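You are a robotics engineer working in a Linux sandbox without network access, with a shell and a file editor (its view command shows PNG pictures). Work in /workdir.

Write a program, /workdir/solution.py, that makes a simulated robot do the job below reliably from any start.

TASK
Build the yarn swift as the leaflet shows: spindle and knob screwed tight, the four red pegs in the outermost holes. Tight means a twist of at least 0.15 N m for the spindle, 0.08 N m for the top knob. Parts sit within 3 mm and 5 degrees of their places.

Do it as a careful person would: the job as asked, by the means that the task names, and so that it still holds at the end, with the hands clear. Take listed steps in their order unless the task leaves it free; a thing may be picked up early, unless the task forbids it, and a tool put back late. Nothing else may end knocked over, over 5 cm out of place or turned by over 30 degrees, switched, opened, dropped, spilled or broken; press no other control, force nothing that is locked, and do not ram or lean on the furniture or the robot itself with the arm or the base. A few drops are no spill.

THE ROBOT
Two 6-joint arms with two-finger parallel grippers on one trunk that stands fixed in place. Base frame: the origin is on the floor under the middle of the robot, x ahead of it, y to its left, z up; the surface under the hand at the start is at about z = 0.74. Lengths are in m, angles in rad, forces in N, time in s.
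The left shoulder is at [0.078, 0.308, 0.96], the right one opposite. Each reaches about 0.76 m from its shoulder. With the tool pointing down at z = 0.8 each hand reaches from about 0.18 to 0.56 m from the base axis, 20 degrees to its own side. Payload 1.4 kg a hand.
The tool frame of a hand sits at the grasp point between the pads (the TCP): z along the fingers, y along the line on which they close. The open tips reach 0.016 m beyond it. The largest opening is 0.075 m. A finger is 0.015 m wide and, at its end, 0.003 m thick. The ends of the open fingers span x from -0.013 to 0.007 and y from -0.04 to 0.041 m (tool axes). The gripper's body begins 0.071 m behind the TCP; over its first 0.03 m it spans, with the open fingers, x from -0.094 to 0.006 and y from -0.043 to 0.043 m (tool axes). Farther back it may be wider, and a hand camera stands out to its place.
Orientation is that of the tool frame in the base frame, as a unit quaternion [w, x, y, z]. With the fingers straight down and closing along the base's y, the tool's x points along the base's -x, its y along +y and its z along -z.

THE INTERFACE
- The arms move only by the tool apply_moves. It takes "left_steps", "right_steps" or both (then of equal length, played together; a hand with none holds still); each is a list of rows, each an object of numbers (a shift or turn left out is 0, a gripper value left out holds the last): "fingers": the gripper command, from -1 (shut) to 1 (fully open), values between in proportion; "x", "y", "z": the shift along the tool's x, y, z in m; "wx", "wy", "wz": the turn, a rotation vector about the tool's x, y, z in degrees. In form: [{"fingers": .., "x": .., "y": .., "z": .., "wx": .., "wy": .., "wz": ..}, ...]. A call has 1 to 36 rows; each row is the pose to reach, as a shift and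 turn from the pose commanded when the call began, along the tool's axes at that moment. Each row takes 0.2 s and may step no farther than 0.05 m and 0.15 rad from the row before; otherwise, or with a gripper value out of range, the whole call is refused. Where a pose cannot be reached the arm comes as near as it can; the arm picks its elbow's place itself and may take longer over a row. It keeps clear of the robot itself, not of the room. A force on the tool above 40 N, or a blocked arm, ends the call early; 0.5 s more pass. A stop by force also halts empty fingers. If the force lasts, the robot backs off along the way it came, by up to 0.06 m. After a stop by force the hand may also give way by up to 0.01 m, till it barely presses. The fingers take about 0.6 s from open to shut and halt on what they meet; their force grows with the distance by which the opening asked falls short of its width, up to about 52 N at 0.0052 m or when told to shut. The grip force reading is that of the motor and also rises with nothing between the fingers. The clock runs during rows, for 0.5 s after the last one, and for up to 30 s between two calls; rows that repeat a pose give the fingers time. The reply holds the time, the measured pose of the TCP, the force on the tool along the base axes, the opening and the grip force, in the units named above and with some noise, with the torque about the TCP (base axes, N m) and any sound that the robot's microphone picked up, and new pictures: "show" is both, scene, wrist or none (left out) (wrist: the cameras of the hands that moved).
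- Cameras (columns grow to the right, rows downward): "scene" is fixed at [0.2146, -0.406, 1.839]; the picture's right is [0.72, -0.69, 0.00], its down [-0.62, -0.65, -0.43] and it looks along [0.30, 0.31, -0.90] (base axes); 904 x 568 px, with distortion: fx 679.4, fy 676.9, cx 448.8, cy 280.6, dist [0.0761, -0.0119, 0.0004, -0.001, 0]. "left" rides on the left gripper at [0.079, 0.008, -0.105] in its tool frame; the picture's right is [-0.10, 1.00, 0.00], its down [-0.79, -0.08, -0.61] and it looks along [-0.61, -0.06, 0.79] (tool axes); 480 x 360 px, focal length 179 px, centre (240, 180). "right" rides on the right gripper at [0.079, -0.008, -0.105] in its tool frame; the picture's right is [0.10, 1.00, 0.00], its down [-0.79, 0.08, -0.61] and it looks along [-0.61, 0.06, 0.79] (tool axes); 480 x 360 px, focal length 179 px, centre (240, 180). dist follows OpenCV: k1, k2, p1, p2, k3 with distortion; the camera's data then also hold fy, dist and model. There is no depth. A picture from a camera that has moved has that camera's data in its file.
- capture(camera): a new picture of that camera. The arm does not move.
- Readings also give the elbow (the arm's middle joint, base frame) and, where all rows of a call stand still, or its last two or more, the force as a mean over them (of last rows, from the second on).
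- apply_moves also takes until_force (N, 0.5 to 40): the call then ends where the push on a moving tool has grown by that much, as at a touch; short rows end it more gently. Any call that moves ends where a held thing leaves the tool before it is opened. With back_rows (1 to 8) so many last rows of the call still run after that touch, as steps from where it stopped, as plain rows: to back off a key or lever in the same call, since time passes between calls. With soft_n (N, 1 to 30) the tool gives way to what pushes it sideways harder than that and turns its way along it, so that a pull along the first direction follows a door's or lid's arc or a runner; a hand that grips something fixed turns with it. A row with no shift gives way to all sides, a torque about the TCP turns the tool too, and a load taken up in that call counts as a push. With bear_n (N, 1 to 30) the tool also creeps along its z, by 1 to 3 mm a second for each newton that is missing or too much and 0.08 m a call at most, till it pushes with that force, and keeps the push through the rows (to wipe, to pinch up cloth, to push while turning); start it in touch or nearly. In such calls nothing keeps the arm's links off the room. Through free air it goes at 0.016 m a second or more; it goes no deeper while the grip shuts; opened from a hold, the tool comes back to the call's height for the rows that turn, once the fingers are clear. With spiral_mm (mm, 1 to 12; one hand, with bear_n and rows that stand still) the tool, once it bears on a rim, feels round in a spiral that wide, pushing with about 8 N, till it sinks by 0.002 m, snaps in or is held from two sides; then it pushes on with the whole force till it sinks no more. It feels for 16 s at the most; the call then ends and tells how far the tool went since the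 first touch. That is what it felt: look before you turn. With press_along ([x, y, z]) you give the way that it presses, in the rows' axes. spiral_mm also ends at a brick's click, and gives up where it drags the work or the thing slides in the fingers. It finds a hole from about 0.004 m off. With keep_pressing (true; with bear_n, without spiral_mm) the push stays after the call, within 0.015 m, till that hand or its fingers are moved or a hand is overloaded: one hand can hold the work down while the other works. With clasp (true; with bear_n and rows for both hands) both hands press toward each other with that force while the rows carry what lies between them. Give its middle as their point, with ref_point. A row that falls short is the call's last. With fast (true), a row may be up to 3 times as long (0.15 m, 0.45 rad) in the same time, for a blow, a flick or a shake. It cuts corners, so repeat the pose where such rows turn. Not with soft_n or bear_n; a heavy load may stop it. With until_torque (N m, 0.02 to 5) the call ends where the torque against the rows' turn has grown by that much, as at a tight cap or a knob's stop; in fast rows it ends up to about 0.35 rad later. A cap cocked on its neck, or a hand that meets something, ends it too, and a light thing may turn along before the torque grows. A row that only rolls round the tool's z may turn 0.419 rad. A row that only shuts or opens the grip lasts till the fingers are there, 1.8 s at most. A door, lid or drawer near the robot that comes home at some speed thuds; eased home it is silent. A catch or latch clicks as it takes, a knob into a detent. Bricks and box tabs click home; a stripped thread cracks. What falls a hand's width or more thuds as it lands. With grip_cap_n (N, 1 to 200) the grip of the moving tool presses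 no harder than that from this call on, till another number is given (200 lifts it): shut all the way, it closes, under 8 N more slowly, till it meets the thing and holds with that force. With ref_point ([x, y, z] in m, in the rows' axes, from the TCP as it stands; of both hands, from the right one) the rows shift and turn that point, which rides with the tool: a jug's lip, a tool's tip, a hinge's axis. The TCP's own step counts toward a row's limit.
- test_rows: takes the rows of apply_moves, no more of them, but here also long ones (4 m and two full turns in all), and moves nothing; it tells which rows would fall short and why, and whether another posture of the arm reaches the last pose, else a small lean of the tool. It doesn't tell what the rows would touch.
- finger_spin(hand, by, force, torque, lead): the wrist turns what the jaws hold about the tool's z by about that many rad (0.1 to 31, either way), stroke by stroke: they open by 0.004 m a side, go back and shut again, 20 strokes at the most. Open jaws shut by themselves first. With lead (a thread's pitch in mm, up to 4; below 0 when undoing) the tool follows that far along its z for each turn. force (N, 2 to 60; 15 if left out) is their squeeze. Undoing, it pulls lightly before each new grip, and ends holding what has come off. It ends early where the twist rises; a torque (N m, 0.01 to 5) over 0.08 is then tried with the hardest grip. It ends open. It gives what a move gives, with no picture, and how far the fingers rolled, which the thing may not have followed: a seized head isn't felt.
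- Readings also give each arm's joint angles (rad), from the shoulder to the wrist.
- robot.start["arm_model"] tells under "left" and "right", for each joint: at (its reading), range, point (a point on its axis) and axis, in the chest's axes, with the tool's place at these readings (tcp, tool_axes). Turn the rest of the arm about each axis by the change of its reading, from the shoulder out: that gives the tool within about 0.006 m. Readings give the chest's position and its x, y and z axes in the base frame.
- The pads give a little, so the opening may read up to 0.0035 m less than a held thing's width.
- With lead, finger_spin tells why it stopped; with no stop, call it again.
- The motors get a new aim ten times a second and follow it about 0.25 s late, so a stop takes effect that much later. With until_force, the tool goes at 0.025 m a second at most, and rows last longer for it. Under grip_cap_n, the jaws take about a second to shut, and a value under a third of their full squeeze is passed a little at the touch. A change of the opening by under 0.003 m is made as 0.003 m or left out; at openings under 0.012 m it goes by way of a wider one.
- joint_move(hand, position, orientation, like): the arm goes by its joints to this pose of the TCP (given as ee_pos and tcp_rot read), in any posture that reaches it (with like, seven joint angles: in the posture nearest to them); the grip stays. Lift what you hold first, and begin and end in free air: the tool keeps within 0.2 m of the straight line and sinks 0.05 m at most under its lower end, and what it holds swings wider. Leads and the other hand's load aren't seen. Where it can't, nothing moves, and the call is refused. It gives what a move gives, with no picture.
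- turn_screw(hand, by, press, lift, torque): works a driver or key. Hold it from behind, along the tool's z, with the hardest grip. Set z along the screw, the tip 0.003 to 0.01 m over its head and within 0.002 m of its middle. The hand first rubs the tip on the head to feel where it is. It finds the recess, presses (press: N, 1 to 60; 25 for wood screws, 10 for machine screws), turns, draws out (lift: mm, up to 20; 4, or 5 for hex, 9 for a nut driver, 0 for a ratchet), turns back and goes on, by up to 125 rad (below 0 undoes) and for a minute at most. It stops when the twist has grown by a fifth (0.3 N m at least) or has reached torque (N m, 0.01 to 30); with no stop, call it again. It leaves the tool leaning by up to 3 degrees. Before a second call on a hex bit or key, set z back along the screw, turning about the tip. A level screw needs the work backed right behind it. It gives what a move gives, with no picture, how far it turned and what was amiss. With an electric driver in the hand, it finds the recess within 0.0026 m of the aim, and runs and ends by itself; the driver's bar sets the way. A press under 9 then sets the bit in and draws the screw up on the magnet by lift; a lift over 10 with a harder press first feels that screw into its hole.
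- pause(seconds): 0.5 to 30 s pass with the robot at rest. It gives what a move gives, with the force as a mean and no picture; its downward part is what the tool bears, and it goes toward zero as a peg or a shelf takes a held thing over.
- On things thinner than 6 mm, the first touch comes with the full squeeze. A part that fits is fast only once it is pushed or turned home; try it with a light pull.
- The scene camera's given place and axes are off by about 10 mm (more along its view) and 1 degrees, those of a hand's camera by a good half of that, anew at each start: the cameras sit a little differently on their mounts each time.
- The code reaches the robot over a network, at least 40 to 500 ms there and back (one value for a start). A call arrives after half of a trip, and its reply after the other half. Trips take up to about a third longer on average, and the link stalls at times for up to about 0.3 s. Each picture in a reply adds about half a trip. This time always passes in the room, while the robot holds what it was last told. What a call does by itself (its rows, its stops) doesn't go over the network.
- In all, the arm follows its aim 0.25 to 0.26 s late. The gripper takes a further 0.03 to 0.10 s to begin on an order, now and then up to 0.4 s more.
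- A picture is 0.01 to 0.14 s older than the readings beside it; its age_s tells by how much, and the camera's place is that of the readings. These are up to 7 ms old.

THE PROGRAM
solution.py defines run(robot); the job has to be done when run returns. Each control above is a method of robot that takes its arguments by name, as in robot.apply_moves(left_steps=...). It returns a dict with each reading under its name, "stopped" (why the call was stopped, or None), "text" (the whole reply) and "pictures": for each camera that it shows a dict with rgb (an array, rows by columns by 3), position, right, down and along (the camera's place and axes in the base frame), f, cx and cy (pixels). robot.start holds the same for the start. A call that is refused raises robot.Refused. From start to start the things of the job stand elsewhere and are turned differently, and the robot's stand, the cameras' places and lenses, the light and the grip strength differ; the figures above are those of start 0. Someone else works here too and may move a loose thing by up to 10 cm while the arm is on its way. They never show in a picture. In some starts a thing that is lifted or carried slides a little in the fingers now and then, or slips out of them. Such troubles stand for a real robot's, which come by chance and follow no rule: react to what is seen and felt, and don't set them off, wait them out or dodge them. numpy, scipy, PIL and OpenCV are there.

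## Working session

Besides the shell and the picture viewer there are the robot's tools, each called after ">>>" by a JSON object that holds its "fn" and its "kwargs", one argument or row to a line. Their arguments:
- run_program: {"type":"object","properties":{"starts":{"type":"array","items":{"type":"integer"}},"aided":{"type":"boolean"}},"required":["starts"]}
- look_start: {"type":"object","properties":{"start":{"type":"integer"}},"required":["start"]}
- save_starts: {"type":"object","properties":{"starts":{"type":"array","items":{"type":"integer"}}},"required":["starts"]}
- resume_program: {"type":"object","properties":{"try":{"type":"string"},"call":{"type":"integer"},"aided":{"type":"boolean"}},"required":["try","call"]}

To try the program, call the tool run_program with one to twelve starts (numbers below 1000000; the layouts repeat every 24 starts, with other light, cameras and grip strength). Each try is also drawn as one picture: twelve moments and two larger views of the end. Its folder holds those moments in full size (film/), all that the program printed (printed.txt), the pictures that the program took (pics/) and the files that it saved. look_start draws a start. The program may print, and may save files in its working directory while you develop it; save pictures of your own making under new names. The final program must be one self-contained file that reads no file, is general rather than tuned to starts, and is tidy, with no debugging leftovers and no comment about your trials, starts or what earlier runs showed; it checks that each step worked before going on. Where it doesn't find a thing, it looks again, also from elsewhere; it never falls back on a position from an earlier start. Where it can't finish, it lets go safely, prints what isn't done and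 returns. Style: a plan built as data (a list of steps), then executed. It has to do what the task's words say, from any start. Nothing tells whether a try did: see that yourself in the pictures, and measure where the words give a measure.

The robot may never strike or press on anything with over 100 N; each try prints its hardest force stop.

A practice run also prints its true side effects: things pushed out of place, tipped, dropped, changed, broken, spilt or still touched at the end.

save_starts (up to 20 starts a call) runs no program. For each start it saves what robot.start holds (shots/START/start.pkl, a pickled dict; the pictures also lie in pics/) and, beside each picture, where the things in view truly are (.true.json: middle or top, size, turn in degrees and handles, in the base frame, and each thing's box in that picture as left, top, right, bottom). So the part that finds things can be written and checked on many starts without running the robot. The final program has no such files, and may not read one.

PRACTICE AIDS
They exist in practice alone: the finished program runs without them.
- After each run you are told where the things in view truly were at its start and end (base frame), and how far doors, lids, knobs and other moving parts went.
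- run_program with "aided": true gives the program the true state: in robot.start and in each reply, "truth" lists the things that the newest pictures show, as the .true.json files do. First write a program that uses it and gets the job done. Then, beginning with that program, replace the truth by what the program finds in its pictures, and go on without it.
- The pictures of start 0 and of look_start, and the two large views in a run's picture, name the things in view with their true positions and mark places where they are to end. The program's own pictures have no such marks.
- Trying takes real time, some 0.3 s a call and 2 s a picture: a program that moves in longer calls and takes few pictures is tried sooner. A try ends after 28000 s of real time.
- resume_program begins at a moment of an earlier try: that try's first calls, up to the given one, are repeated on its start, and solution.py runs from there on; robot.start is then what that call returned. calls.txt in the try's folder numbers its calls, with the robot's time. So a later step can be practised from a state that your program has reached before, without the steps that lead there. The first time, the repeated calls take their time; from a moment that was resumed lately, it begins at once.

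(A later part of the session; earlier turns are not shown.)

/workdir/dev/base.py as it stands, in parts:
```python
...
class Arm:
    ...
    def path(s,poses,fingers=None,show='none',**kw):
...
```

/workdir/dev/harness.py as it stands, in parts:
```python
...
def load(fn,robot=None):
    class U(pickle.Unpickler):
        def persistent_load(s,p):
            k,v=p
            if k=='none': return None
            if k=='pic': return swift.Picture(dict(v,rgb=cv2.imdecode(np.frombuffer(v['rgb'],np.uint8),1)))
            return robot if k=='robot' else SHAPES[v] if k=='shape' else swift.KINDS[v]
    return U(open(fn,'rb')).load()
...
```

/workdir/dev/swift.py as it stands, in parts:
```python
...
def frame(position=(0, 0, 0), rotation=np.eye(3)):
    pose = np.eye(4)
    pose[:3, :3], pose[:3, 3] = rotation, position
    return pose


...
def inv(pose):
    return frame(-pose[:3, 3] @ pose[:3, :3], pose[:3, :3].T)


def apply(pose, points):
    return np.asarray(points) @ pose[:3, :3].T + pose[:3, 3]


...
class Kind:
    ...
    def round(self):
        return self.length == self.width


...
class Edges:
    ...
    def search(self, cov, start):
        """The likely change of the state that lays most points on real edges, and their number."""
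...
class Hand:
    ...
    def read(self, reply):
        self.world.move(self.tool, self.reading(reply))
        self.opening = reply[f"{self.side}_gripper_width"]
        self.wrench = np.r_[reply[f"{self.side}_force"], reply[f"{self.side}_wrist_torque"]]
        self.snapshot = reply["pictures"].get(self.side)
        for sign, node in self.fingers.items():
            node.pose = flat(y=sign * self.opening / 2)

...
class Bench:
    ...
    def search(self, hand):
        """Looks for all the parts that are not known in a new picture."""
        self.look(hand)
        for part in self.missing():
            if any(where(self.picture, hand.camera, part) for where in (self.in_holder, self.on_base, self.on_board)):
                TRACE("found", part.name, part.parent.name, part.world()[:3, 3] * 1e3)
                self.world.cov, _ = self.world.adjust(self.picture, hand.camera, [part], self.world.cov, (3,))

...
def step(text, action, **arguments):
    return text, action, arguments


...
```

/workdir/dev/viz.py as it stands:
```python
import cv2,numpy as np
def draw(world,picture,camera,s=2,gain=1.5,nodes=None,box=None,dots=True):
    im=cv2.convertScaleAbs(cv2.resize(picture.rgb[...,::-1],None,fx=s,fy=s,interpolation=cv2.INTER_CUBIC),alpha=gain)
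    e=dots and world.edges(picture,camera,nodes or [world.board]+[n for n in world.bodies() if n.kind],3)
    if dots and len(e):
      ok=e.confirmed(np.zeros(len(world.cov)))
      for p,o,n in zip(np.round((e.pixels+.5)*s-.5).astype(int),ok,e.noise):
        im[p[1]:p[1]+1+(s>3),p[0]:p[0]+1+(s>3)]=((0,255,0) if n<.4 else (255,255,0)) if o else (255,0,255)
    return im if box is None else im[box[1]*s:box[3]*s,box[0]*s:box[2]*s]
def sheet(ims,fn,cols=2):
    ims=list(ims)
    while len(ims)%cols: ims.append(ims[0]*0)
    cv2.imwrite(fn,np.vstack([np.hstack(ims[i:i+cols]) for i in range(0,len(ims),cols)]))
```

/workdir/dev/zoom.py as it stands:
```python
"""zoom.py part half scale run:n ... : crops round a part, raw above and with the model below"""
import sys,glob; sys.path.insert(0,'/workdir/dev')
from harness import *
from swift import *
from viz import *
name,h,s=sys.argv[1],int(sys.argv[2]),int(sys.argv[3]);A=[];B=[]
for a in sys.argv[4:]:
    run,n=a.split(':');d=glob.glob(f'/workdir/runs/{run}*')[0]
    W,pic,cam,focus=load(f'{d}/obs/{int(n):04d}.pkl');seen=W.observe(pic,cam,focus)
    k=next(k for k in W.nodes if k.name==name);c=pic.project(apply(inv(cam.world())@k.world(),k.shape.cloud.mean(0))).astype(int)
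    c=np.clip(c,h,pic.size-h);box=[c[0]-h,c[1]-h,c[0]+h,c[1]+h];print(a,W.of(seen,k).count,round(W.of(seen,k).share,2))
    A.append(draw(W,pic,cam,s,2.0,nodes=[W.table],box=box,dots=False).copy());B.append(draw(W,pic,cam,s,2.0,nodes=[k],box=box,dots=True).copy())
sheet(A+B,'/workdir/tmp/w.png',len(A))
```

View /workdir/tmp/w.png

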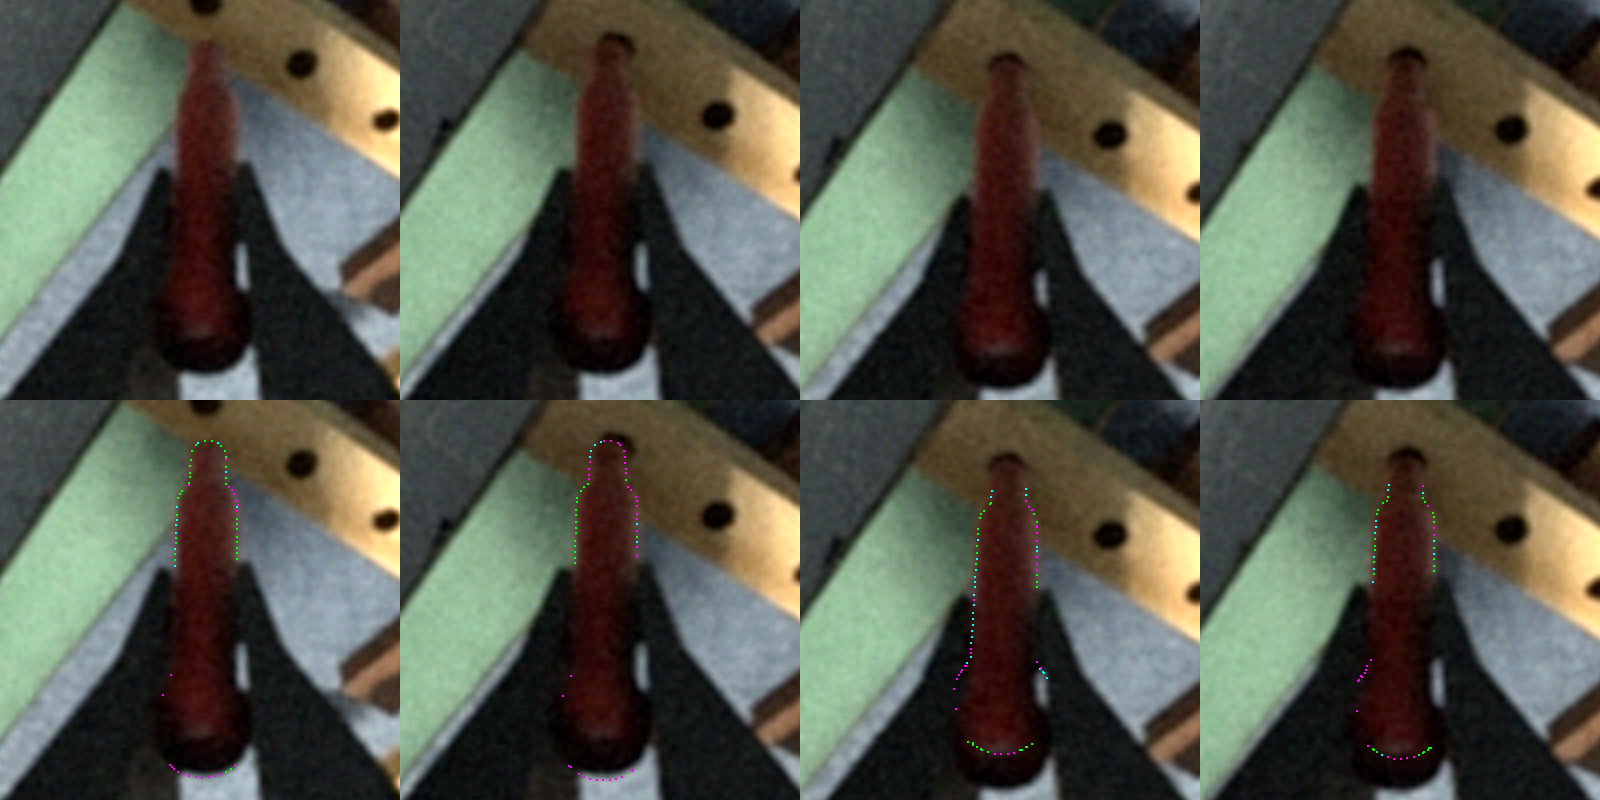

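```bash
cd /workdir && python3 - <<'E'
import glob,re
for f in sorted(glob.glob('runs/0[45]*/trace.txt')):
    L=open(f).read().split('\n');step=''
    for i,l in enumerate(L):
        if l.startswith('== '): step=l[3:22];i0=i
        for m in re.finditer(r'RECONSIDERED ([a-z 0-9]+) (\[.*?\]) (\S+) (\S+);(.*)',l):
            prev=re.findall(r'look\[(\d+)\].*?'+m[1]+r' (\d+ \S+)( err\S+ \S+ \S+)?',' '.join(L[max(i0,i-3):i]))
            aft=re.findall(m[1]+r' (\d+ \S+)( err\S+ \S+ \S+)?',m[5])
            print(f[5:17],step[:2],m[1],[round(float(v)) for v in eval(m[2])],round(float(m[3])),round(float(m[4])),prev[-1:] and ' '.join(prev[-1]),'->',aft[:1] and ' '.join(aft[0]))
E
```

```text
043_start49/ 4  collar [0, 0, -17, -3, 8, 0] -305 199 139 167 0.24  err[0, -2, 17]t1/2 -> 167 0.80  err[1, -1, 0]t1/2
043_start51/ 2  spindle [7, -1, -5, -29, -159, 0] 1 68 48 64 0.56  err[1, 0, -1]t1/0 -> 59 0.69  err[1, 0, -6]t1/9
043_start51/ 9  washer [0, 1, 0, -116, 41, 0] 11 56 243 42 0.64  err[-1, 0, -1]t4/1 -> 43 0.79  err[-1, 2, 0]t4/6
043_start58/ 9  washer [2, 1, -1, -47, 80, 0] -18 27 233 43 0.47  err[0, 1, -1]t4/0 -> 41 0.66  err[2, 3, -2]t4/5
043_start66/ 9  washer [0, 1, 0, -70, 40, 0] 3 55 236 46 0.57  err[-1, 1, 1]t2/2 -> 44 0.77  err[0, 2, 1]t2/5
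043_start71/ 2  spindle [-1, 0, -19, -3, -15, 0] -43 94 41 88 0.40  err[1, 0, 20]t0/1 -> 103 0.61  err[0, 0, 1]t0/1
043_start71/ 11 knob [-3, 0, 1, 42, -240, 0] 4 97 258 59 0.49  err[0, 0, 0]t0/0 -> 72 0.67  err[-4, -5, 2]t0/13
048_start101 9  washer [1, 0, 0, -6, 16, 0] 13 56 256 39 0.56  err[0, 2, 0]t2/0 -> 37 0.76  err[2, 3, -1]t2/3
048_start22/ 9  washer [1, 1, 0, -63, 75, 0] -29 32 238 49 0.43  err[-2, -1, 0]t2/2 -> 47 0.68  err[-1, 1, 0]t2/4
050_start116 9  washer [0, 0, 0, 1, 132, 0] 4 57 237 41 0.51  err[2, 1, -2]t2/0 -> 39 0.69  err[2, 1, -1]t2/7
050_start118 5  ring [-1, 0, 0, 2, 12, 0] 59 114 201 31 0.65  err[2, 2, -2]t1/1 -> 66 0.80  err[1, 1, -1]t1/0
050_start122 11 knob [0, 0, 0, 60, -333, 0] 27 128 263 69 0.57  err[1, 0, 0]t0/0 -> 69 0.55  err[-1, -2, -1]t0/15
054_start130 6  lower arm [0, 0, 0, 0, 1, 0] 164 223 214 165 0.83  err[-1, -1, 1]t0/1 -> 166 0.87  err[-1, 0, 1]t0/1
054_start130 6  lower arm [0, 0, 0, 0, 1, 0] 167 225 216 166 0.84  err[0, 0, 1]t1/0 -> 165 0.85  err[0, 0, 1]t1/0
054_start130 6  lower arm [0, 0, 0, 0, 2, 0] 164 226 217 166 0.83  err[-1, 0, 1]t1/1 -> 164 0.84  err[-1, 0, 1]t1/1
054_start130 11 knob [0, 0, 0, 58, -336, 0] 30 91 303 63 0.60  err[0, 1, 0]t0/0 -> 60 0.53  err[-1, -1, -1]t0/17
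054_start131 11 knob [0, 0, 0, 77, -208, 0] 21 80 252 63 0.57  err[0, 1, -1]t0/0 -> 60 0.62  err[-1, -1, -1]t0/12
054_start132 9  washer [0, 0, -1, 106, -62, 0] 22 66 245 52 0.65  err[-1, -1, 1]t2/3 -> 51 0.67  err[-1, -1, 1]t2/3
054_start138 1  cross foot [0, 0, 0, 0, -14, 0] 154 235 95 151 0.86  err[1, -1, 0]t2/1 -> 149 0.76  err[1, -1, 0]t2/1
054_start138 1  cross foot [0, 0, -3, 0, -20, 0] 96 235 136 141 0.75  err[0, 0, -1]t2/2 -> 139 0.83  err[0, 0, -4]t2/1
054_start140 11 knob [0, 0, 0, 0, 141, 0] 17 109 288 58 0.57  err[3, 0, -1]t0/3 -> 63 0.81  err[5, 0, -2]t0/12
054_start141 9  washer [-2, 2, 1, -22, -19, 0] 41 87 255 47 0.60  err[0, 1, 0]t5/0 -> 50 0.70  err[-1, 1, 1]t5/2
054_start141 9  washer [1, -2, 0, 76, 64, 0] 20 69 257 44 0.59  err[-1, 1, 1]t4/0 -> 40 0.90  err[1, -1, 0]t4/6
054_start144 15 peg 2 [6, 0, -5, 1, -127, 0] -5 81 478 71 0.52  err[1, 2, 2]t0/0 -> 80 0.70  err[1, 1, -4]t0/7
054_start144 15 peg 2 [6, 0, -7, -1, -70, 0] -28 49 524 68 0.47  err[0, 2, 1]t1/1 -> 57 0.65  err[2, 0, -5]t1/4
054_start146 9  washer [0, 0, 1, -55, 66, 0] 9 50 233 39 0.46  err[0, 0, -1]t3/0 -> 37 0.76  err[0, 1, 0]t3/4
```

```bash
cd /workdir && export OMP_NUM_THREADS=1 OPENBLAS_NUM_THREADS=1 && python3 dev/zoom.py "washer" 30 6 054_start131:240 054_start131:243 054_start131:245 054_start130:285 054_start130:287
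```

```text
  STRAYED washer;054_start131:240 39 0.77
054_start131:243 52 0.6
054_start131:245 76 0.99Traceback (most recent call last):
  File "/workdir/dev/zoom.py", line 9, in <module>
    W,pic,cam,focus=load(f'{d}/obs/{int(n):04d}.pkl');seen=W.observe(pic,cam,focus)
                    ~~~~^^^^^^^^^^^^^^^^^^^^^^^^^^^^^
  File "/workdir/dev/harness.py", line 43, in load
    return U(open(fn,'rb')).load()
             ~~~~^^^^^^^^^
FileNotFoundError: [Errno 2] No such file or directory: '/workdir/runs/054_start130/obs/0285.pkl'
```

View /workdir/tmp/w.png

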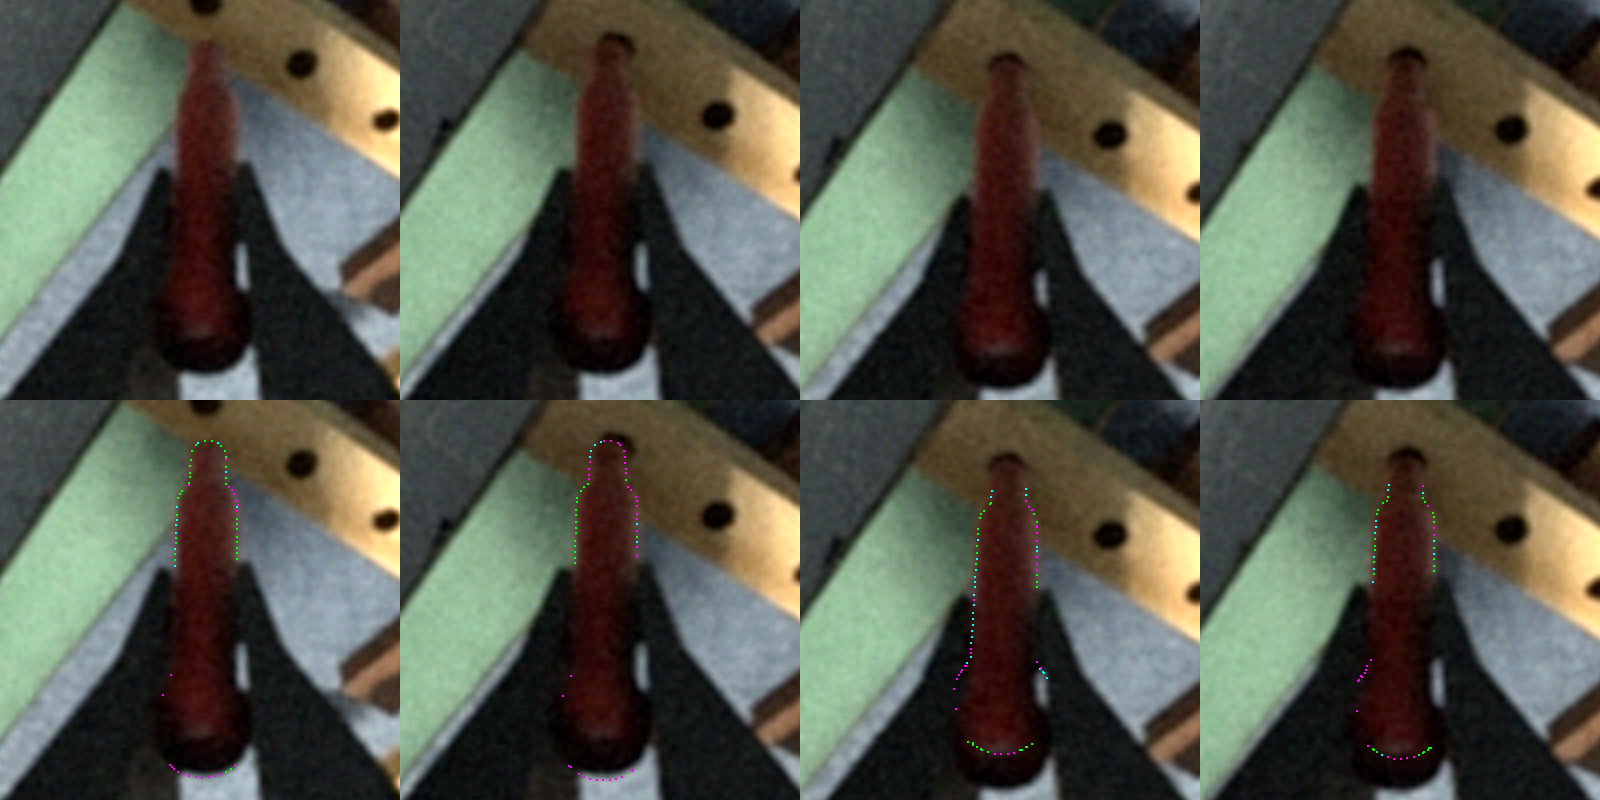

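```bash
cd /workdir && export OMP_NUM_THREADS=1 OPENBLAS_NUM_THREADS=1 && cat > dev/slides.py <<'E'
"""true in-hand slides, from the logged truth"""
import sys,glob,pickle;sys.path.insert(0,'/workdir/dev')
import numpy as np
from swift import *
carried={}
for d in sorted(glob.glob('/workdir/runs/0[345]*')):
    try: log=pickle.load(open(d+'/log.pkl','rb'))
    except Exception: continue
    last={};state={}
    for n,name,kw,r in log:
        for s in('left','right'):
            if f'{s}_ee_pos' in r: state[s]=(r[f'{s}_ee_pos'],r[f'{s}_tcp_rot'],r[f'{s}_gripper_width'],r[f'{s}_gripper_force'])
        tr=r.get('truth');tr=tr['things'] if isinstance(tr,dict) else tr
        for s,(p,q,w,f) in state.items():
            if f<15: last.pop(s,None);continue
            if not tr or not(f'{s}_steps' in kw and kw.get('show') or kw.get('camera')==s): continue
            T=frame(p,Rotation.from_quat([*q[1:],q[0]]).as_matrix())
            c=[(np.linalg.norm(apply(inv(T),t['centre'])),t) for t in tr if t['name'] not in('work board','tea towel','swift leaflet','studded foot') and 'shirt' not in t['name']]
            if s in last: c=[e for e in c if e[1]['name']==last[s][1]]
            if not c: continue
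            dist,t=min(c,key=lambda e:e[0])
            if dist>.1: continue
            x=apply(inv(T),t['centre']);up=T[2,:3]
            if s in last:
                dx=(x-last[s][0])*1e3;moved=np.linalg.norm(np.array(p)-last[s][3])
                if abs(dx@up)>4.5 or abs(dx[0])>7: print(d[-12:],n,s,t['name'],'tool',dx.round().tolist(),'up',round(dx@up,1),'tilt',last[s][2],t['tilt'],'moved',round(moved*1e3),'k',last[s][4])
            else: carried[t['name']]=carried.get(t['name'],0)+1
            last[s]=(x,t['name'],t['tilt'],np.array(p),last[s][4]+1 if s in last else 0)
print(carried)
E
python3 dev/slides.py | tail -50
```

```text
/043_start54 149 left bearing ring tool [-3.0, -1.0, -5.0] up 5.3 tilt 0 1 moved 290 k 0
/043_start58 183 right lower arm tool [-9.0, 6.0, 1.0] up 1.5 tilt 0 0 moved 229 k 0
/043_start58 200 right upper arm tool [-18.0, -8.0, 8.0] up -3.1 tilt 1 3 moved 156 k 0
/043_start58 251 right top knob tool [4.0, -14.0, 3.0] up -4.6 tilt 0 1 moved 274 k 0
/043_start62 169 right bearing ring tool [3.0, -10.0, 4.0] up -5.2 tilt 0 0 moved 441 k 0
/043_start62 251 right top knob tool [4.0, -5.0, 3.0] up -5.1 tilt 1 1 moved 246 k 0
/043_start66 208 left upper arm tool [-11.0, 9.0, 5.0] up -0.3 tilt 0 0 moved 206 k 0
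046_start109 18 right cross foot tool [1.0, -5.0, 6.0] up -5.6 tilt 0 1 moved 383 k 0
046_start110 18 right cross foot tool [-1.0, -5.0, 10.0] up -7.9 tilt 0 6 moved 342 k 0
048_start101 18 right cross foot tool [5.0, -1.0, 8.0] up -9.5 tilt 0 4 moved 339 k 0
048_start101 207 left lower arm tool [-12.0, 2.0, 2.0] up -1.9 tilt 0 2 moved 140 k 0
048_start101 208 left lower arm tool [-4.0, -5.0, 6.0] up -6.3 tilt 2 2 moved 170 k 1
048_start101 226 left upper arm tool [-3.0, 4.0, 8.0] up -7.5 tilt 5 8 moved 85 k 1
048_start101 253 right brass washer tool [2.0, -1.0, 4.0] up -4.8 tilt 0 1 moved 332 k 0
048_start109 18 right cross foot tool [2.0, -6.0, 6.0] up -6.0 tilt 0 0 moved 382 k 0
048_start109 247 right brass washer tool [5.0, -4.0, 3.0] up -4.9 tilt 0 2 moved 342 k 0
048_start110 196 right bearing ring tool [2.0, -8.0, 5.0] up -5.4 tilt 0 1 moved 439 k 0
/048_start14 178 right bearing ring tool [2.0, -8.0, 5.0] up -5.6 tilt 1 0 moved 442 k 0
/048_start19 243 right top knob tool [5.0, -0.0, 5.0] up -6.5 tilt 1 25 moved 122 k 0
050_start112 182 left lower arm tool [1.0, -0.0, 5.0] up -5.5 tilt 1 3 moved 3 k 3
050_start113 189 left lower arm tool [-8.0, -4.0, 3.0] up -3.4 tilt 0 1 moved 128 k 0
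050_start114 200 left upper arm tool [-11.0, 9.0, 5.0] up -0.3 tilt 0 0 moved 203 k 0
050_start116 357 left skein peg tool [-1.0, -8.0, 7.0] up -6.4 tilt 0 1 moved 356 k 0
050_start117 18 right cross foot tool [0.0, -2.0, 5.0] up -5.2 tilt 0 1 moved 204 k 0
050_start119 388 left skein peg tool [4.0, 2.0, 3.0] up -4.6 tilt 0 0 moved 404 k 0
050_start121 17 right cross foot tool [-11.0, -23.0, -2.0] up 3.9 tilt 0 0 moved 379 k 0
050_start121 184 right lower arm tool [-9.0, 10.0, 1.0] up 1.0 tilt 0 0 moved 232 k 0
050_start121 201 right upper arm tool [-23.0, -8.0, 3.0] up 1.6 tilt 0 1 moved 150 k 0
050_start123 216 left upper arm tool [12.0, -3.0, -4.0] up 1.2 tilt 0 0 moved 207 k 0
054_start130 25 right cross foot tool [-7.0, -18.0, 3.0] up -1.2 tilt 0 1 moved 354 k 0
054_start130 214 right lower arm tool [-9.0, 5.0, 1.0] up 1.2 tilt 0 0 moved 230 k 0
054_start130 238 right upper arm tool [-17.0, -8.0, 7.0] up -0.6 tilt 0 1 moved 147 k 0
054_start131 17 right cross foot tool [-12.0, -24.0, 7.0] up -4.5 tilt 1 0 moved 356 k 0
054_start131 166 right bearing ring tool [5.0, -15.0, 3.0] up -6.0 tilt 0 0 moved 299 k 0
054_start131 207 left upper arm tool [-9.0, 1.0, 6.0] up -2.4 tilt 0 1 moved 212 k 0
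054_start131 237 right brass washer tool [3.0, -17.0, 4.0] up -5.6 tilt 2 2 moved 346 k 0
054_start131 252 right top knob tool [7.0, -15.0, 3.0] up -6.2 tilt 0 0 moved 315 k 0
054_start131 255 right top knob tool [6.0, 4.0, -6.0] up 4.7 tilt 0 12 moved 165 k 1
054_start132 17 right cross foot tool [6.0, 3.0, 4.0] up -6.3 tilt 0 1 moved 336 k 0
054_start138 323 left upper arm tool [-10.0, 9.0, 6.0] up -2.1 tilt 1 1 moved 200 k 0
054_start140 395 left skein peg tool [-1.0, -8.0, 6.0] up -5.4 tilt 1 0 moved 361 k 0
054_start141 187 left bearing ring tool [-3.0, -2.0, -4.0] up 5.0 tilt 1 1 moved 310 k 0
054_start141 252 left brass washer tool [-3.0, -4.0, -4.0] up 5.0 tilt 5 6 moved 254 k 0
054_start143 272 right top knob tool [4.0, -5.0, 4.0] up -4.9 tilt 1 1 moved 316 k 0
054_start143 379 left skein peg tool [3.0, 3.0, 4.0] up -4.8 tilt 0 0 moved 411 k 0
054_start145 17 right cross foot tool [-11.0, -23.0, -2.0] up 4.3 tilt 0 0 moved 377 k 0
054_start145 172 right bearing ring tool [-8.0, -24.0, -0.0] up 3.8 tilt 0 1 moved 481 k 0
054_start145 190 right lower arm tool [-8.0, 9.0, 2.0] up 0.7 tilt 0 0 moved 231 k 0
054_start145 205 right upper arm tool [-22.0, -8.0, 5.0] up 0.9 tilt 0 1 moved 152 k 0
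{'bearing ring': 48, 'lower arm': 46, 'upper arm': 45, 'brass washer': 46, 'top knob': 45, 'skein peg': 167, 'cross foot': 70, 'spindle': 61, 'wooden collar': 47}
```

```bash
cd /workdir && export OMP_NUM_THREADS=1 OPENBLAS_NUM_THREADS=1 && grep -A2 "^== 10 " runs/054_start1{30,32,43}/trace.txt | cut -c1-120; python3 dev/zoom.py "washer" 24 6 054_start131:240 054_start131:243 054_start131:245 054_start132:253 054_start146:238
```

```text
runs/054_start130/trace.txt:== 10 see that the washer lies flat @282 t=826
runs/054_start130/trace.txt-   look[284] 0.83 studded foot 636 0.78 washer 63 0.89
runs/054_start130/trace.txt-  left [-1.4, -0.5, 2.3, -15.2, -127.8, -1.0] 63 0.89;   look[287] 0.85 studded foot 616 0.8
--
runs/054_start132/trace.txt:== 10 see that the washer lies flat @251 t=721
runs/054_start132/trace.txt-   look[253] 0.84 studded foot 629 0.80 washer 68 0.96
runs/054_start132/trace.txt-  left [0.3, -1.4, 1.3, 43.9, -254.6, 5.6] 68 0.96;
--
runs/054_start143/trace.txt:== 10 see that the washer lies flat @260 t=818
runs/054_start143/trace.txt-   look[262] 0.82 studded foot 641 0.76 washer 66 0.98
runs/054_start143/trace.txt-  left [-1.2, -1.1, 2.4, 93.9, -168.7, 7.9] 66 0.98;   look[265] 0.85 studded foot 645 0.81 
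  STRAYED washer;054_start131:240 39 0.77
054_start131:243 52 0.6
054_start131:245 76 0.99
054_start132:253 68 0.96
054_start146:238 45 0.96
```

View /workdir/tmp/w.png

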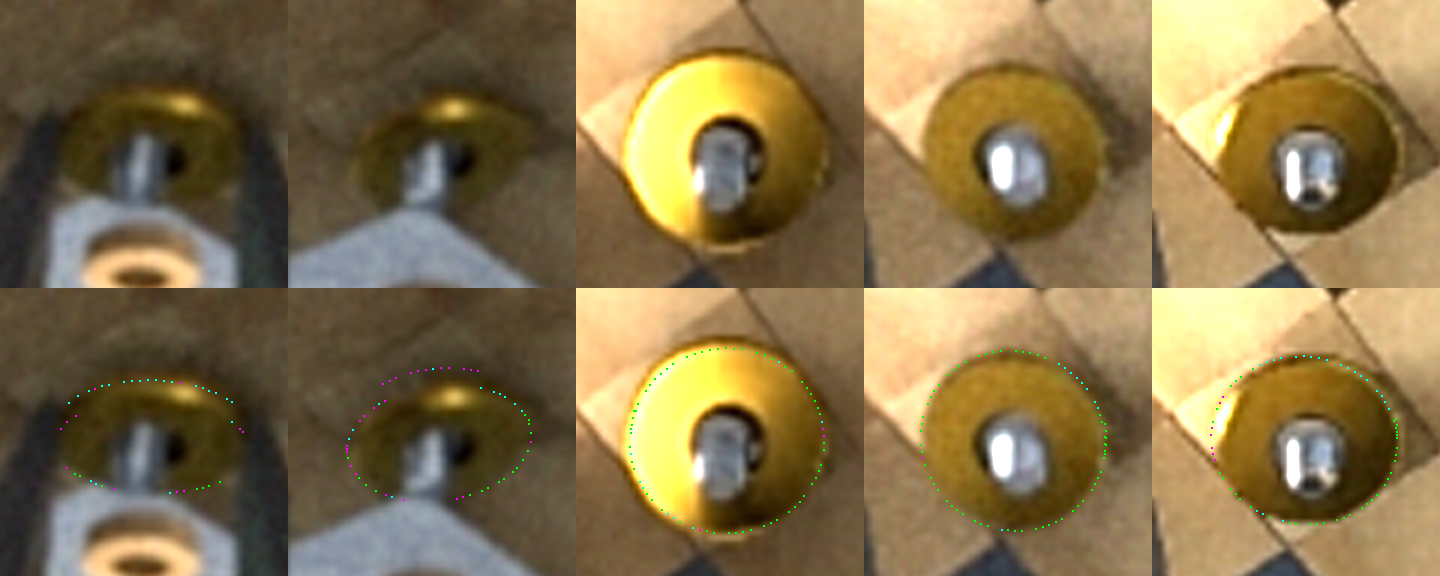

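```bash
cd /workdir && python3 - <<'E'
import glob,re,collections
import numpy as np
S=collections.defaultdict(list)
for f in sorted(glob.glob('runs/0[45]*/trace.txt')):
    if int(f[5:8])<41: continue
    T=open(f).read();last=None;flag=''
    for m in re.finditer(r'(== \d+)|(carry)|STRAYED ([a-z 0-9]+)|(RECONSIDERED)|(REGAUGED)|look\[(\d+)\] \S+ (?:.*? )??((?:cross foot|spindle|collar|ring|lower arm|upper arm|washer|knob|peg \d)) (\d+) (\S+) err(\[.*?\])t(\d+)/(\d+)',T):
        if m[1] or m[2]: last=None;flag='';continue
        if m[3]: flag+='S:'+m[3];continue
        if m[4]: flag+='R';continue
        if m[5]: flag+='G';continue
        e=np.array(eval(m[10]));name=m[7]
        if last is not None:
            if 'S:'+name in flag and 'R' not in flag and 'G' not in flag: S[name[:3]].append((f[5:17],m[6],last[0].tolist(),last[1],e.tolist(),m[11]+'/'+m[12]))
            elif abs(e-last[0]).max()>=4 and 'R' not in flag: print('jump',f[5:17],m[6],name,flag,last,e,m[11],m[12],m[9])
        last=(e,m[11]+'/'+m[12]);flag=''
for k,v in S.items():
    print(k,len(v))
    for x in v:
        a,b=x[5].split('/')
        if max(map(abs,x[4]))>=3 or int(b)>=6: print('   ',*x)
E
```

```text
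jump 043_start49/ 160 ring  (array([ 0, -3,  1]), '0/1') [0 1 0] 1 2 0.50
jump 043_start62/ 169 ring  (array([ 0, -3,  0]), '0/1') [0 1 0] 0 1 0.60
jump 043_start71/ 169 ring  (array([ 1, -5,  2]), '0/1') [0 1 0] 2 3 0.56
jump 048_start110 289 knob  (array([0, 2, 0]), '1/1') [ 0 -4  0] 1 0 0.81
jump 048_start19/ 343 peg 1  (array([3, 0, 0]), '0/0') [-2 -1  1] 0 1 0.96
jump 048_start22/ 169 ring  (array([-1, -4,  1]), '0/1') [1 0 0] 0 1 0.75
jump 050_start115 18 cross foot  (array([-4, -2,  0]), '0/0') [ 0 -1  0] 0 1 0.94
jump 050_start115 418 peg 1  (array([3, 0, 0]), '0/1') [-3 -1  1] 1 1 0.92
jump 050_start116 17 cross foot  (array([ 7, -2,  0]), '0/1') [1 0 0] 1 1 0.96
jump 050_start116 166 ring  (array([ 7, -1,  0]), '0/1') [ 2  1 -1] 0 1 0.80
jump 050_start116 247 knob  (array([ 5,  0, -1]), '0/1') [ 1  1 -1] 1 1 0.74
jump 050_start118 194 ring  (array([ 0, -5,  1]), '1/1') [ 1  1 -1] 0 1 0.77
jump 051_start115 18 cross foot  (array([-4, -2,  0]), '0/0') [ 0 -1  0] 1 1 0.95
jump 051_start116 17 cross foot  (array([ 7, -1,  0]), '0/0') [1 0 0] 1 1 0.93
jump 054_start132 165 ring  (array([ 0, -5,  0]), '1/1') [ 0  1 -1] 1 2 0.71
jump 054_start139 18 cross foot  (array([-5, -2,  0]), '0/0') [ 0 -1  0] 1 1 0.87
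jump 054_start139 377 peg 1  (array([3, 0, 0]), '1/1') [-3 -1  1] 1 1 0.94
jump 054_start139 419 peg 3  (array([ 3, -1,  0]), '1/0') [-1 -1  0] 0 1 0.88
jump 054_start140 25 cross foot  (array([5, 0, 0]), '0/1') [0 1 0] 1 1 0.96
jump 054_start140 177 ring  (array([ 6, -1,  0]), '0/1') [ 2  1 -1] 0 1 0.70
jump 054_start142 177 ring  (array([-1, -5,  1]), '0/0') [1 1 0] 1 1 0.58
jump 054_start143 169 ring  (array([-1, -5,  1]), '0/1') [ 0  0 -1] 1 2 0.62
jump 054_start145 172 ring  (array([-1, -3,  0]), '0/2') [ 1  1 -1] 1 2 0.59
cro 21
    046_start110 18 [1, -2, 1] 0/1 [1, 0, 0] 6/6
kno 4
    043_start55/ 287 [1, 2, -1] 1/0 [-3, -3, 1] 0/15
    048_start19/ 244 [-3, 1, 0] 1/0 [1, -2, -1] 10/8
    054_start140 289 [5, 0, -2] 0/12 [1, 1, 1] 0/8
upp 3
    048_start101 226 [0, 0, 1] 0/0 [-1, 1, 0] 8/8
was 8
    050_start112 233 [-1, -1, 0] 1/0 [-1, -1, 1] 1/6
    054_start143 253 [0, 0, 0] 1/5 [0, 3, -2] 1/1
rin 3
    054_start130 205 [0, 1, 0] 1/0 [-1, 0, -3] 1/15
spi 3
peg 2
low 1
col 1
```

```bash
cd /workdir && python3 - <<'E'
import glob,re
import numpy as np
for f in sorted(glob.glob('runs/0[45]*/trace.txt')):
    if int(f[5:8])<41: continue
    T=open(f).read()
    m=re.search(r'== 9 .*?truth (\[.*?\]) foot.*?== 10 (.*?)truth (\[.*?\]) foot',T,re.S)
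    if not m: continue
    t=lambda s:[(v[0][2],v[2]) for v in eval(s)]
    print(f[5:17],t(m[1]),*['(z%.1f t%.0f s%s)'%(v[2],np.hypot(v[3],v[4])/17.45,s) for v,s in((eval(a),s) for a,s in re.findall(r'left (\[.*?\]) \d+ (\S+?);',m[2]))],t(m[3]))
E
awk '/^== 1 /,/^== 2 /' runs/054_start138/trace.txt | sed 's/look\[\([0-9]*\)\] [0-9.]* studded foot [0-9]* /L\1 /g; s/cross foot//g' | tr -d '\n' | sed 's/  */ /g' | cut -c1-5000
```

```text
042_start27/ [(839, 14)] (z0.9 t4 s0.91) [(839, 14)]
042_start29/ [(836, 0)] (z0.5 t1 s1.0) [(836, 0)]
042_start32/ [(836, 0)] (z0.4 t0 s0.0) [(836, 0)]
042_start40/ [(839, 14)] (z-2.0 t7 s1.0) [(839, 14)]
042_start45/ [(839, 14)] (z4.3 t11 s0.95) (z-0.3 t0 s0.0) [(839, 13)]
043_start49/ [(839, 14)] (z0.3 t2 s0.98) [(839, 14)]
043_start51/ [(839, 15)] (z1.4 t11 s0.87) [(839, 15)]
043_start52/ [(839, 14)] (z1.8 t10 s0.95) [(839, 14)]
043_start54/ [(836, 0)] (z-0.2 t5 s0.94) [(836, 0)]
043_start55/ [(839, 15)] (z3.3 t13 s0.97) (z1.0 t4 s0.85) [(836, 0)]
043_start58/ [(836, 0)] (z-1.2 t1 s0.72) [(836, 0)]
043_start62/ [(836, 0)] (z0.5 t0 s0.0) [(836, 0)]
043_start63/ [(836, 0)] (z-0.8 t5 s0.94) [(836, 0)]
043_start66/ [(836, 0)] (z0.6 t2 s0.97) [(836, 0)]
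043_start71/ [(839, 14)] (z3.0 t12 s0.82) (z-0.3 t3 s0.9) [(836, 0)]
048_start101 [(839, 15)] (z1.7 t5 s0.92) [(839, 15)]
048_start109 [(836, 0)] (z-0.0 t0 s0.9) [(836, 0)]
048_start110 [(836, 0)] (z-0.6 t2 s0.95) [(836, 0)]
048_start14/ [(839, 14)] (z2.2 t11 s0.91) (z-1.2 t2 s0.95) [(836, 0)]
048_start19/ [(838, 13)] (z-0.3 t10 s0.88) [(838, 13)]
048_start22/ [(838, 13)] (z2.2 t10 s0.91) (z-0.3 t3 s0.91) [(836, 0)]
050_start112 [(836, 0)] (z-2.3 t9 s0.95) [(836, 0)]
050_start113 [(838, 13)] (z0.0 t9 s1.0) [(838, 13)]
050_start114 [(839, 15)] (z2.0 t7 s0.86) (z-1.4 t2 s0.84) [(836, 0)]
050_start115 [(839, 15)] (z0.2 t11 s1.0) [(839, 15)]
050_start116 [(839, 14)] (z0.8 t13 s0.98) [(839, 14)]
050_start118 [(839, 14)] (z2.5 t7 s0.97) (z-0.0 t7 s0.91) [(839, 14)]
050_start119 [(839, 15)] (z2.7 t12 s0.97) (z-1.1 t4 s0.91) [(836, 0)]
050_start121 [(839, 14)] (z1.1 t5 s0.98) [(839, 14)]
050_start122 [(839, 14)] (z4.4 t12 s0.74) (z0.2 t4 s0.88) [(836, 0)]
050_start123 [(839, 14)] (z2.6 t12 s0.98) (z-1.2 t5 s0.93) [(836, 0)]
054_start130 [(839, 15)] (z2.3 t7 s0.89) (z-1.5 t7 s0.97) [(836, 0)]
054_start131 [(839, 14)] (z-0.8 t7 s0.99) [(839, 14)]
054_start132 [(839, 14)] (z1.3 t15 s0.96) [(839, 14)]
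054_start138 [(836, 0)] (z-1.0 t5 s0.85) [(836, 0)]
054_start139 [(839, 14)] (z3.1 t12 s0.91) (z-0.9 t5 s0.89) [(836, 0)]
054_start140 [(839, 15)] (z0.9 t6 s0.92) [(839, 15)]
054_start141 [(839, 15)] (z1.9 t11 s0.97) (z-0.7 t3 s0.96) [(836, 0)]
054_start142 [(839, 15)] (z1.9 t10 s0.95) (z0.2 t3 s0.98) [(836, 0)]
054_start143 [(839, 15)] (z2.4 t11 s0.98) (z-0.9 t6 s0.97) [(836, 0)]
054_start144 [(839, 14)] (z1.5 t7 s0.85) [(839, 14)]
054_start145 [(836, 0)] (z0.4 t0 s0.0) [(836, 0)]
054_start146 [(836, 0)] (z-0.4 t6 s0.95) [(836, 0)]
== 1 lay the into the studded foot @10 t=37 carry right 1.32 False; look[12] 0.94 159 0.92 look[13] 0.94 172 0.87 look[14] 0.92 175 0.86 look[16] 0.96 150 0.96 err[-1, -1, 0]t0/1 L17 0.99 137 0.95 err[0, -1, 0]t0/1 L18 1.00 147 0.95 err[0, -1, 0]t1/0 L19 0.98 150 0.94 err[1, 0, -1]t1/0 D; 19.5(-1.2,-0.3); D; 15.7(0.8,0.1); D; 8.6(1.1,-0.3); D; L24 0.99 145 0.95 err[1, -1, 0]t1/0 9.0(-0.2,0.2); P; 4.0(0.6,-1.3); D; L27 1.00 143 0.97 err[1, -1, -1]t1/0 3.1(-0.3,0.2); P; 3.5(0.0,-2.3); P; 4.2(-0.9,0.1); R; L31 1.00 144 0.97 err[1, -1, -1]t1/0 4.4(-0.3,0.2); P; 3.8(0.7,-0.7); P; 9.1(0.8,2.1); D; L35 1.00 145 0.94 err[1, -1, -1]t2/0 9.5(0.8,1.0); P; 5.0(0.0,-0.5); D; L38 0.99 140 0.96 err[1, -2, -1]t1/0 3.1(-0.4,-0.5); P; 3.7(-0.1,-0.5); P; 3.9(-0.9,0.7); R; L42 0.99 141 0.96 err[0, -1, -1]t2/0 4.0(0.4,0.2); P; 3.1(0.6,-0.8); P; 8.8(0.9,2.6); D; 3.9(1.1,0.4); D; L47 1.00 141 0.96 err[1, -2, -1]t2/0 3.2(-0.1,-0.0); P; 4.1(0.4,0.9); P; 3.8(1.0,-0.1); R; STRAYED studded foot; L51 1.00 141 0.96 err[1, 0, -1]t2/0 3.9(0.2,-0.5); P; 2.9(-0.5,0.4); P; 8.7(1.8,0.2); D; L55 0.99 144 0.94 err[1, -1, -1]t2/1 9.4(0.7,1.0); P; 5.9(0.2,-0.7); D; L58 1.00 140 0.97 err[1, -1, -1]t2/0 4.0(-0.1,0.2); P; 3.4(-0.2,-1.4); P; 4.2(-0.8,0.4); R; L62 0.99 140 0.96 err[0, -1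, 0]t2/0 4.8(-0.6,-0.0); P; 2.9(-0.4,-0.7); P; 8.3(0.5,0.9); D; 3.8(0.8,-0.9); D; L67 0.99 139 0.97 err[1, -1, -1]t2/0 3.3(-1.0,0.2); P; 4.4(0.3,-0.3); P; 4.1(-0.4,0.2); R; L71 1.00 140 0.95 err[0, -1, -1]t2/0 3.4(-0.4,0.3); P; 2.9(0.4,-1.4); P; 3.5(-0.6,0.5); R; L75 0.79 71 0.72 err[0, -1, -1]t2/1 L76 1.00 142 0.83 err[0, -1, -1]t2/1 witness [0.2, -0.3, 4.2, -6.6, 11.2, 1.6]; 4.2(-0.2,0.3); P; 8.5(1.2,0.5); D; L79 0.99 144 0.85 err[1, -1, 0]t2/1 8.9(0.5,0.9); P; 10.3(1.8,-0.9); P; 10.0(-0.9,1.1); R; L83 0.99 144 0.88 err[1, -1, -1]t1/1 9.2(0.3,-0.5); P; 8.8(2.1,-0.5); P; 8.1(-0.1,0.8); R; L87 0.86 71 0.79 err[-1, -2, -1]t1/1 L88 0.99 148 0.86 err[1, -1, -1]t1/1 witness [-0.6, -0.7, 9.3, -8.1, 10.8, -2.1]; 9.3(0.6,0.7); P; 9.1(-0.3,0.8); P; 9.1(1.4,-0.9); R; L92 0.99 148 0.82 err[1, -1, 0]t2/1 10.1(-0.5,0.5); P; 18.5(2.1,0.6); D; L95 0.98 151 0.86 err[1, -1, 0]t2/1 RECONSIDERED [0.4, -0.3, 0.2, 0.0, -13.6, -0.0] 153.99999999999997 235.0; look[95] 0.89 149 0.76 err[1, -1, 0]t2/1 19.7(0.6,1.6); P; 14.2(-0.7,-1.4); D; 11.0(-0.7,-0.6); D; L99 0.98 146 0.72 err[0, 0, 0]t2/0 10.6(-1.0,-0.7); P; 10.7(0.4,-0.5); P; 10.7(-0.8,0.6); R; L103 0.99 148 0.70 err[0, 0, -1]t2/0 11.5(-0.1,0.1); P; 8.5(0.2,-1.2); D; 3.5(-1.5,-0.3); D; STRAYED studded foot; L107 0.98 143 0.74 err[0, -1, -1]t2/0 3.3(-0.3,-0.0); P; 3.5(-0.2,-0.4); P; 3.4(-1.5,-1.0); R; L111 1.00 141 0.74 err[0, 0, -1]t1/0 3.3(-0.8,-0.2); P; 3.8(-0.3,-0.1); P; 9.1(1.1,-0.4); D; L115 0.99 144 0.74 err[0, 0, -1]t2/0 9.3(0.4,0.7); P; 6.4(0.3,-1.8); D; 2.8(-0.8,0.3); D; L119 1.00 143 0.72 err[-1, 0, 0]t2/0 4.0(-0.0,0.3); P; 4.6(0.4,-0.6); P; 3.9(-0.5,0.1); R; L123 0.99 143 0.74 err[0, 0, -1]t2/1 4.4(-0.4,-0.3); P; 9.2(1.5,0.1); D; 3.2(-0.1,-0.2); D; L127 1.00 143 0.73 err[0, 0, -1]t2/0 3.2(-0.4,0.1); P; 4.5(0.2,-0.8); P; 4.3(-0.1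,-0.8); R; STRAYED studded foot; L131 0.99 143 0.71 err[0, 0, -1]t2/0 3.0(-0.5,-0.2); P; 2.7(-0.1,-0.7); P; 2.5(0.4,-1.5); R; L135 0.76 64 0.84 err[-1, 0, -1]t2/2 L136 0.99 141 0.75 err[0, 0, -1]t2/2 RECONSIDERED [0.4, -0.0, -2.8, 0.0, -20.1, -0.0] 95.99999999999999 235.0; look[136] 0.90 139 0.83 err[0, 0, -4]t2/1 witness [-0.3, -0.0, 0.9, -7.2, 5.4, 1.5]; 0.9(0.3,0.0); L139 0.98 123 0.98 left [-0.5, 0.4, -2.0, 3.5, 10.4, -1.1] 123 0.98; truth [([440, 5, 758], 0.0, 0)] foot [([440, 5, 763], -90.0, 0)] studd [0, 0, 0] cross [0, 0, 0]== 2 set the spindle on the stud @139 t=545
```

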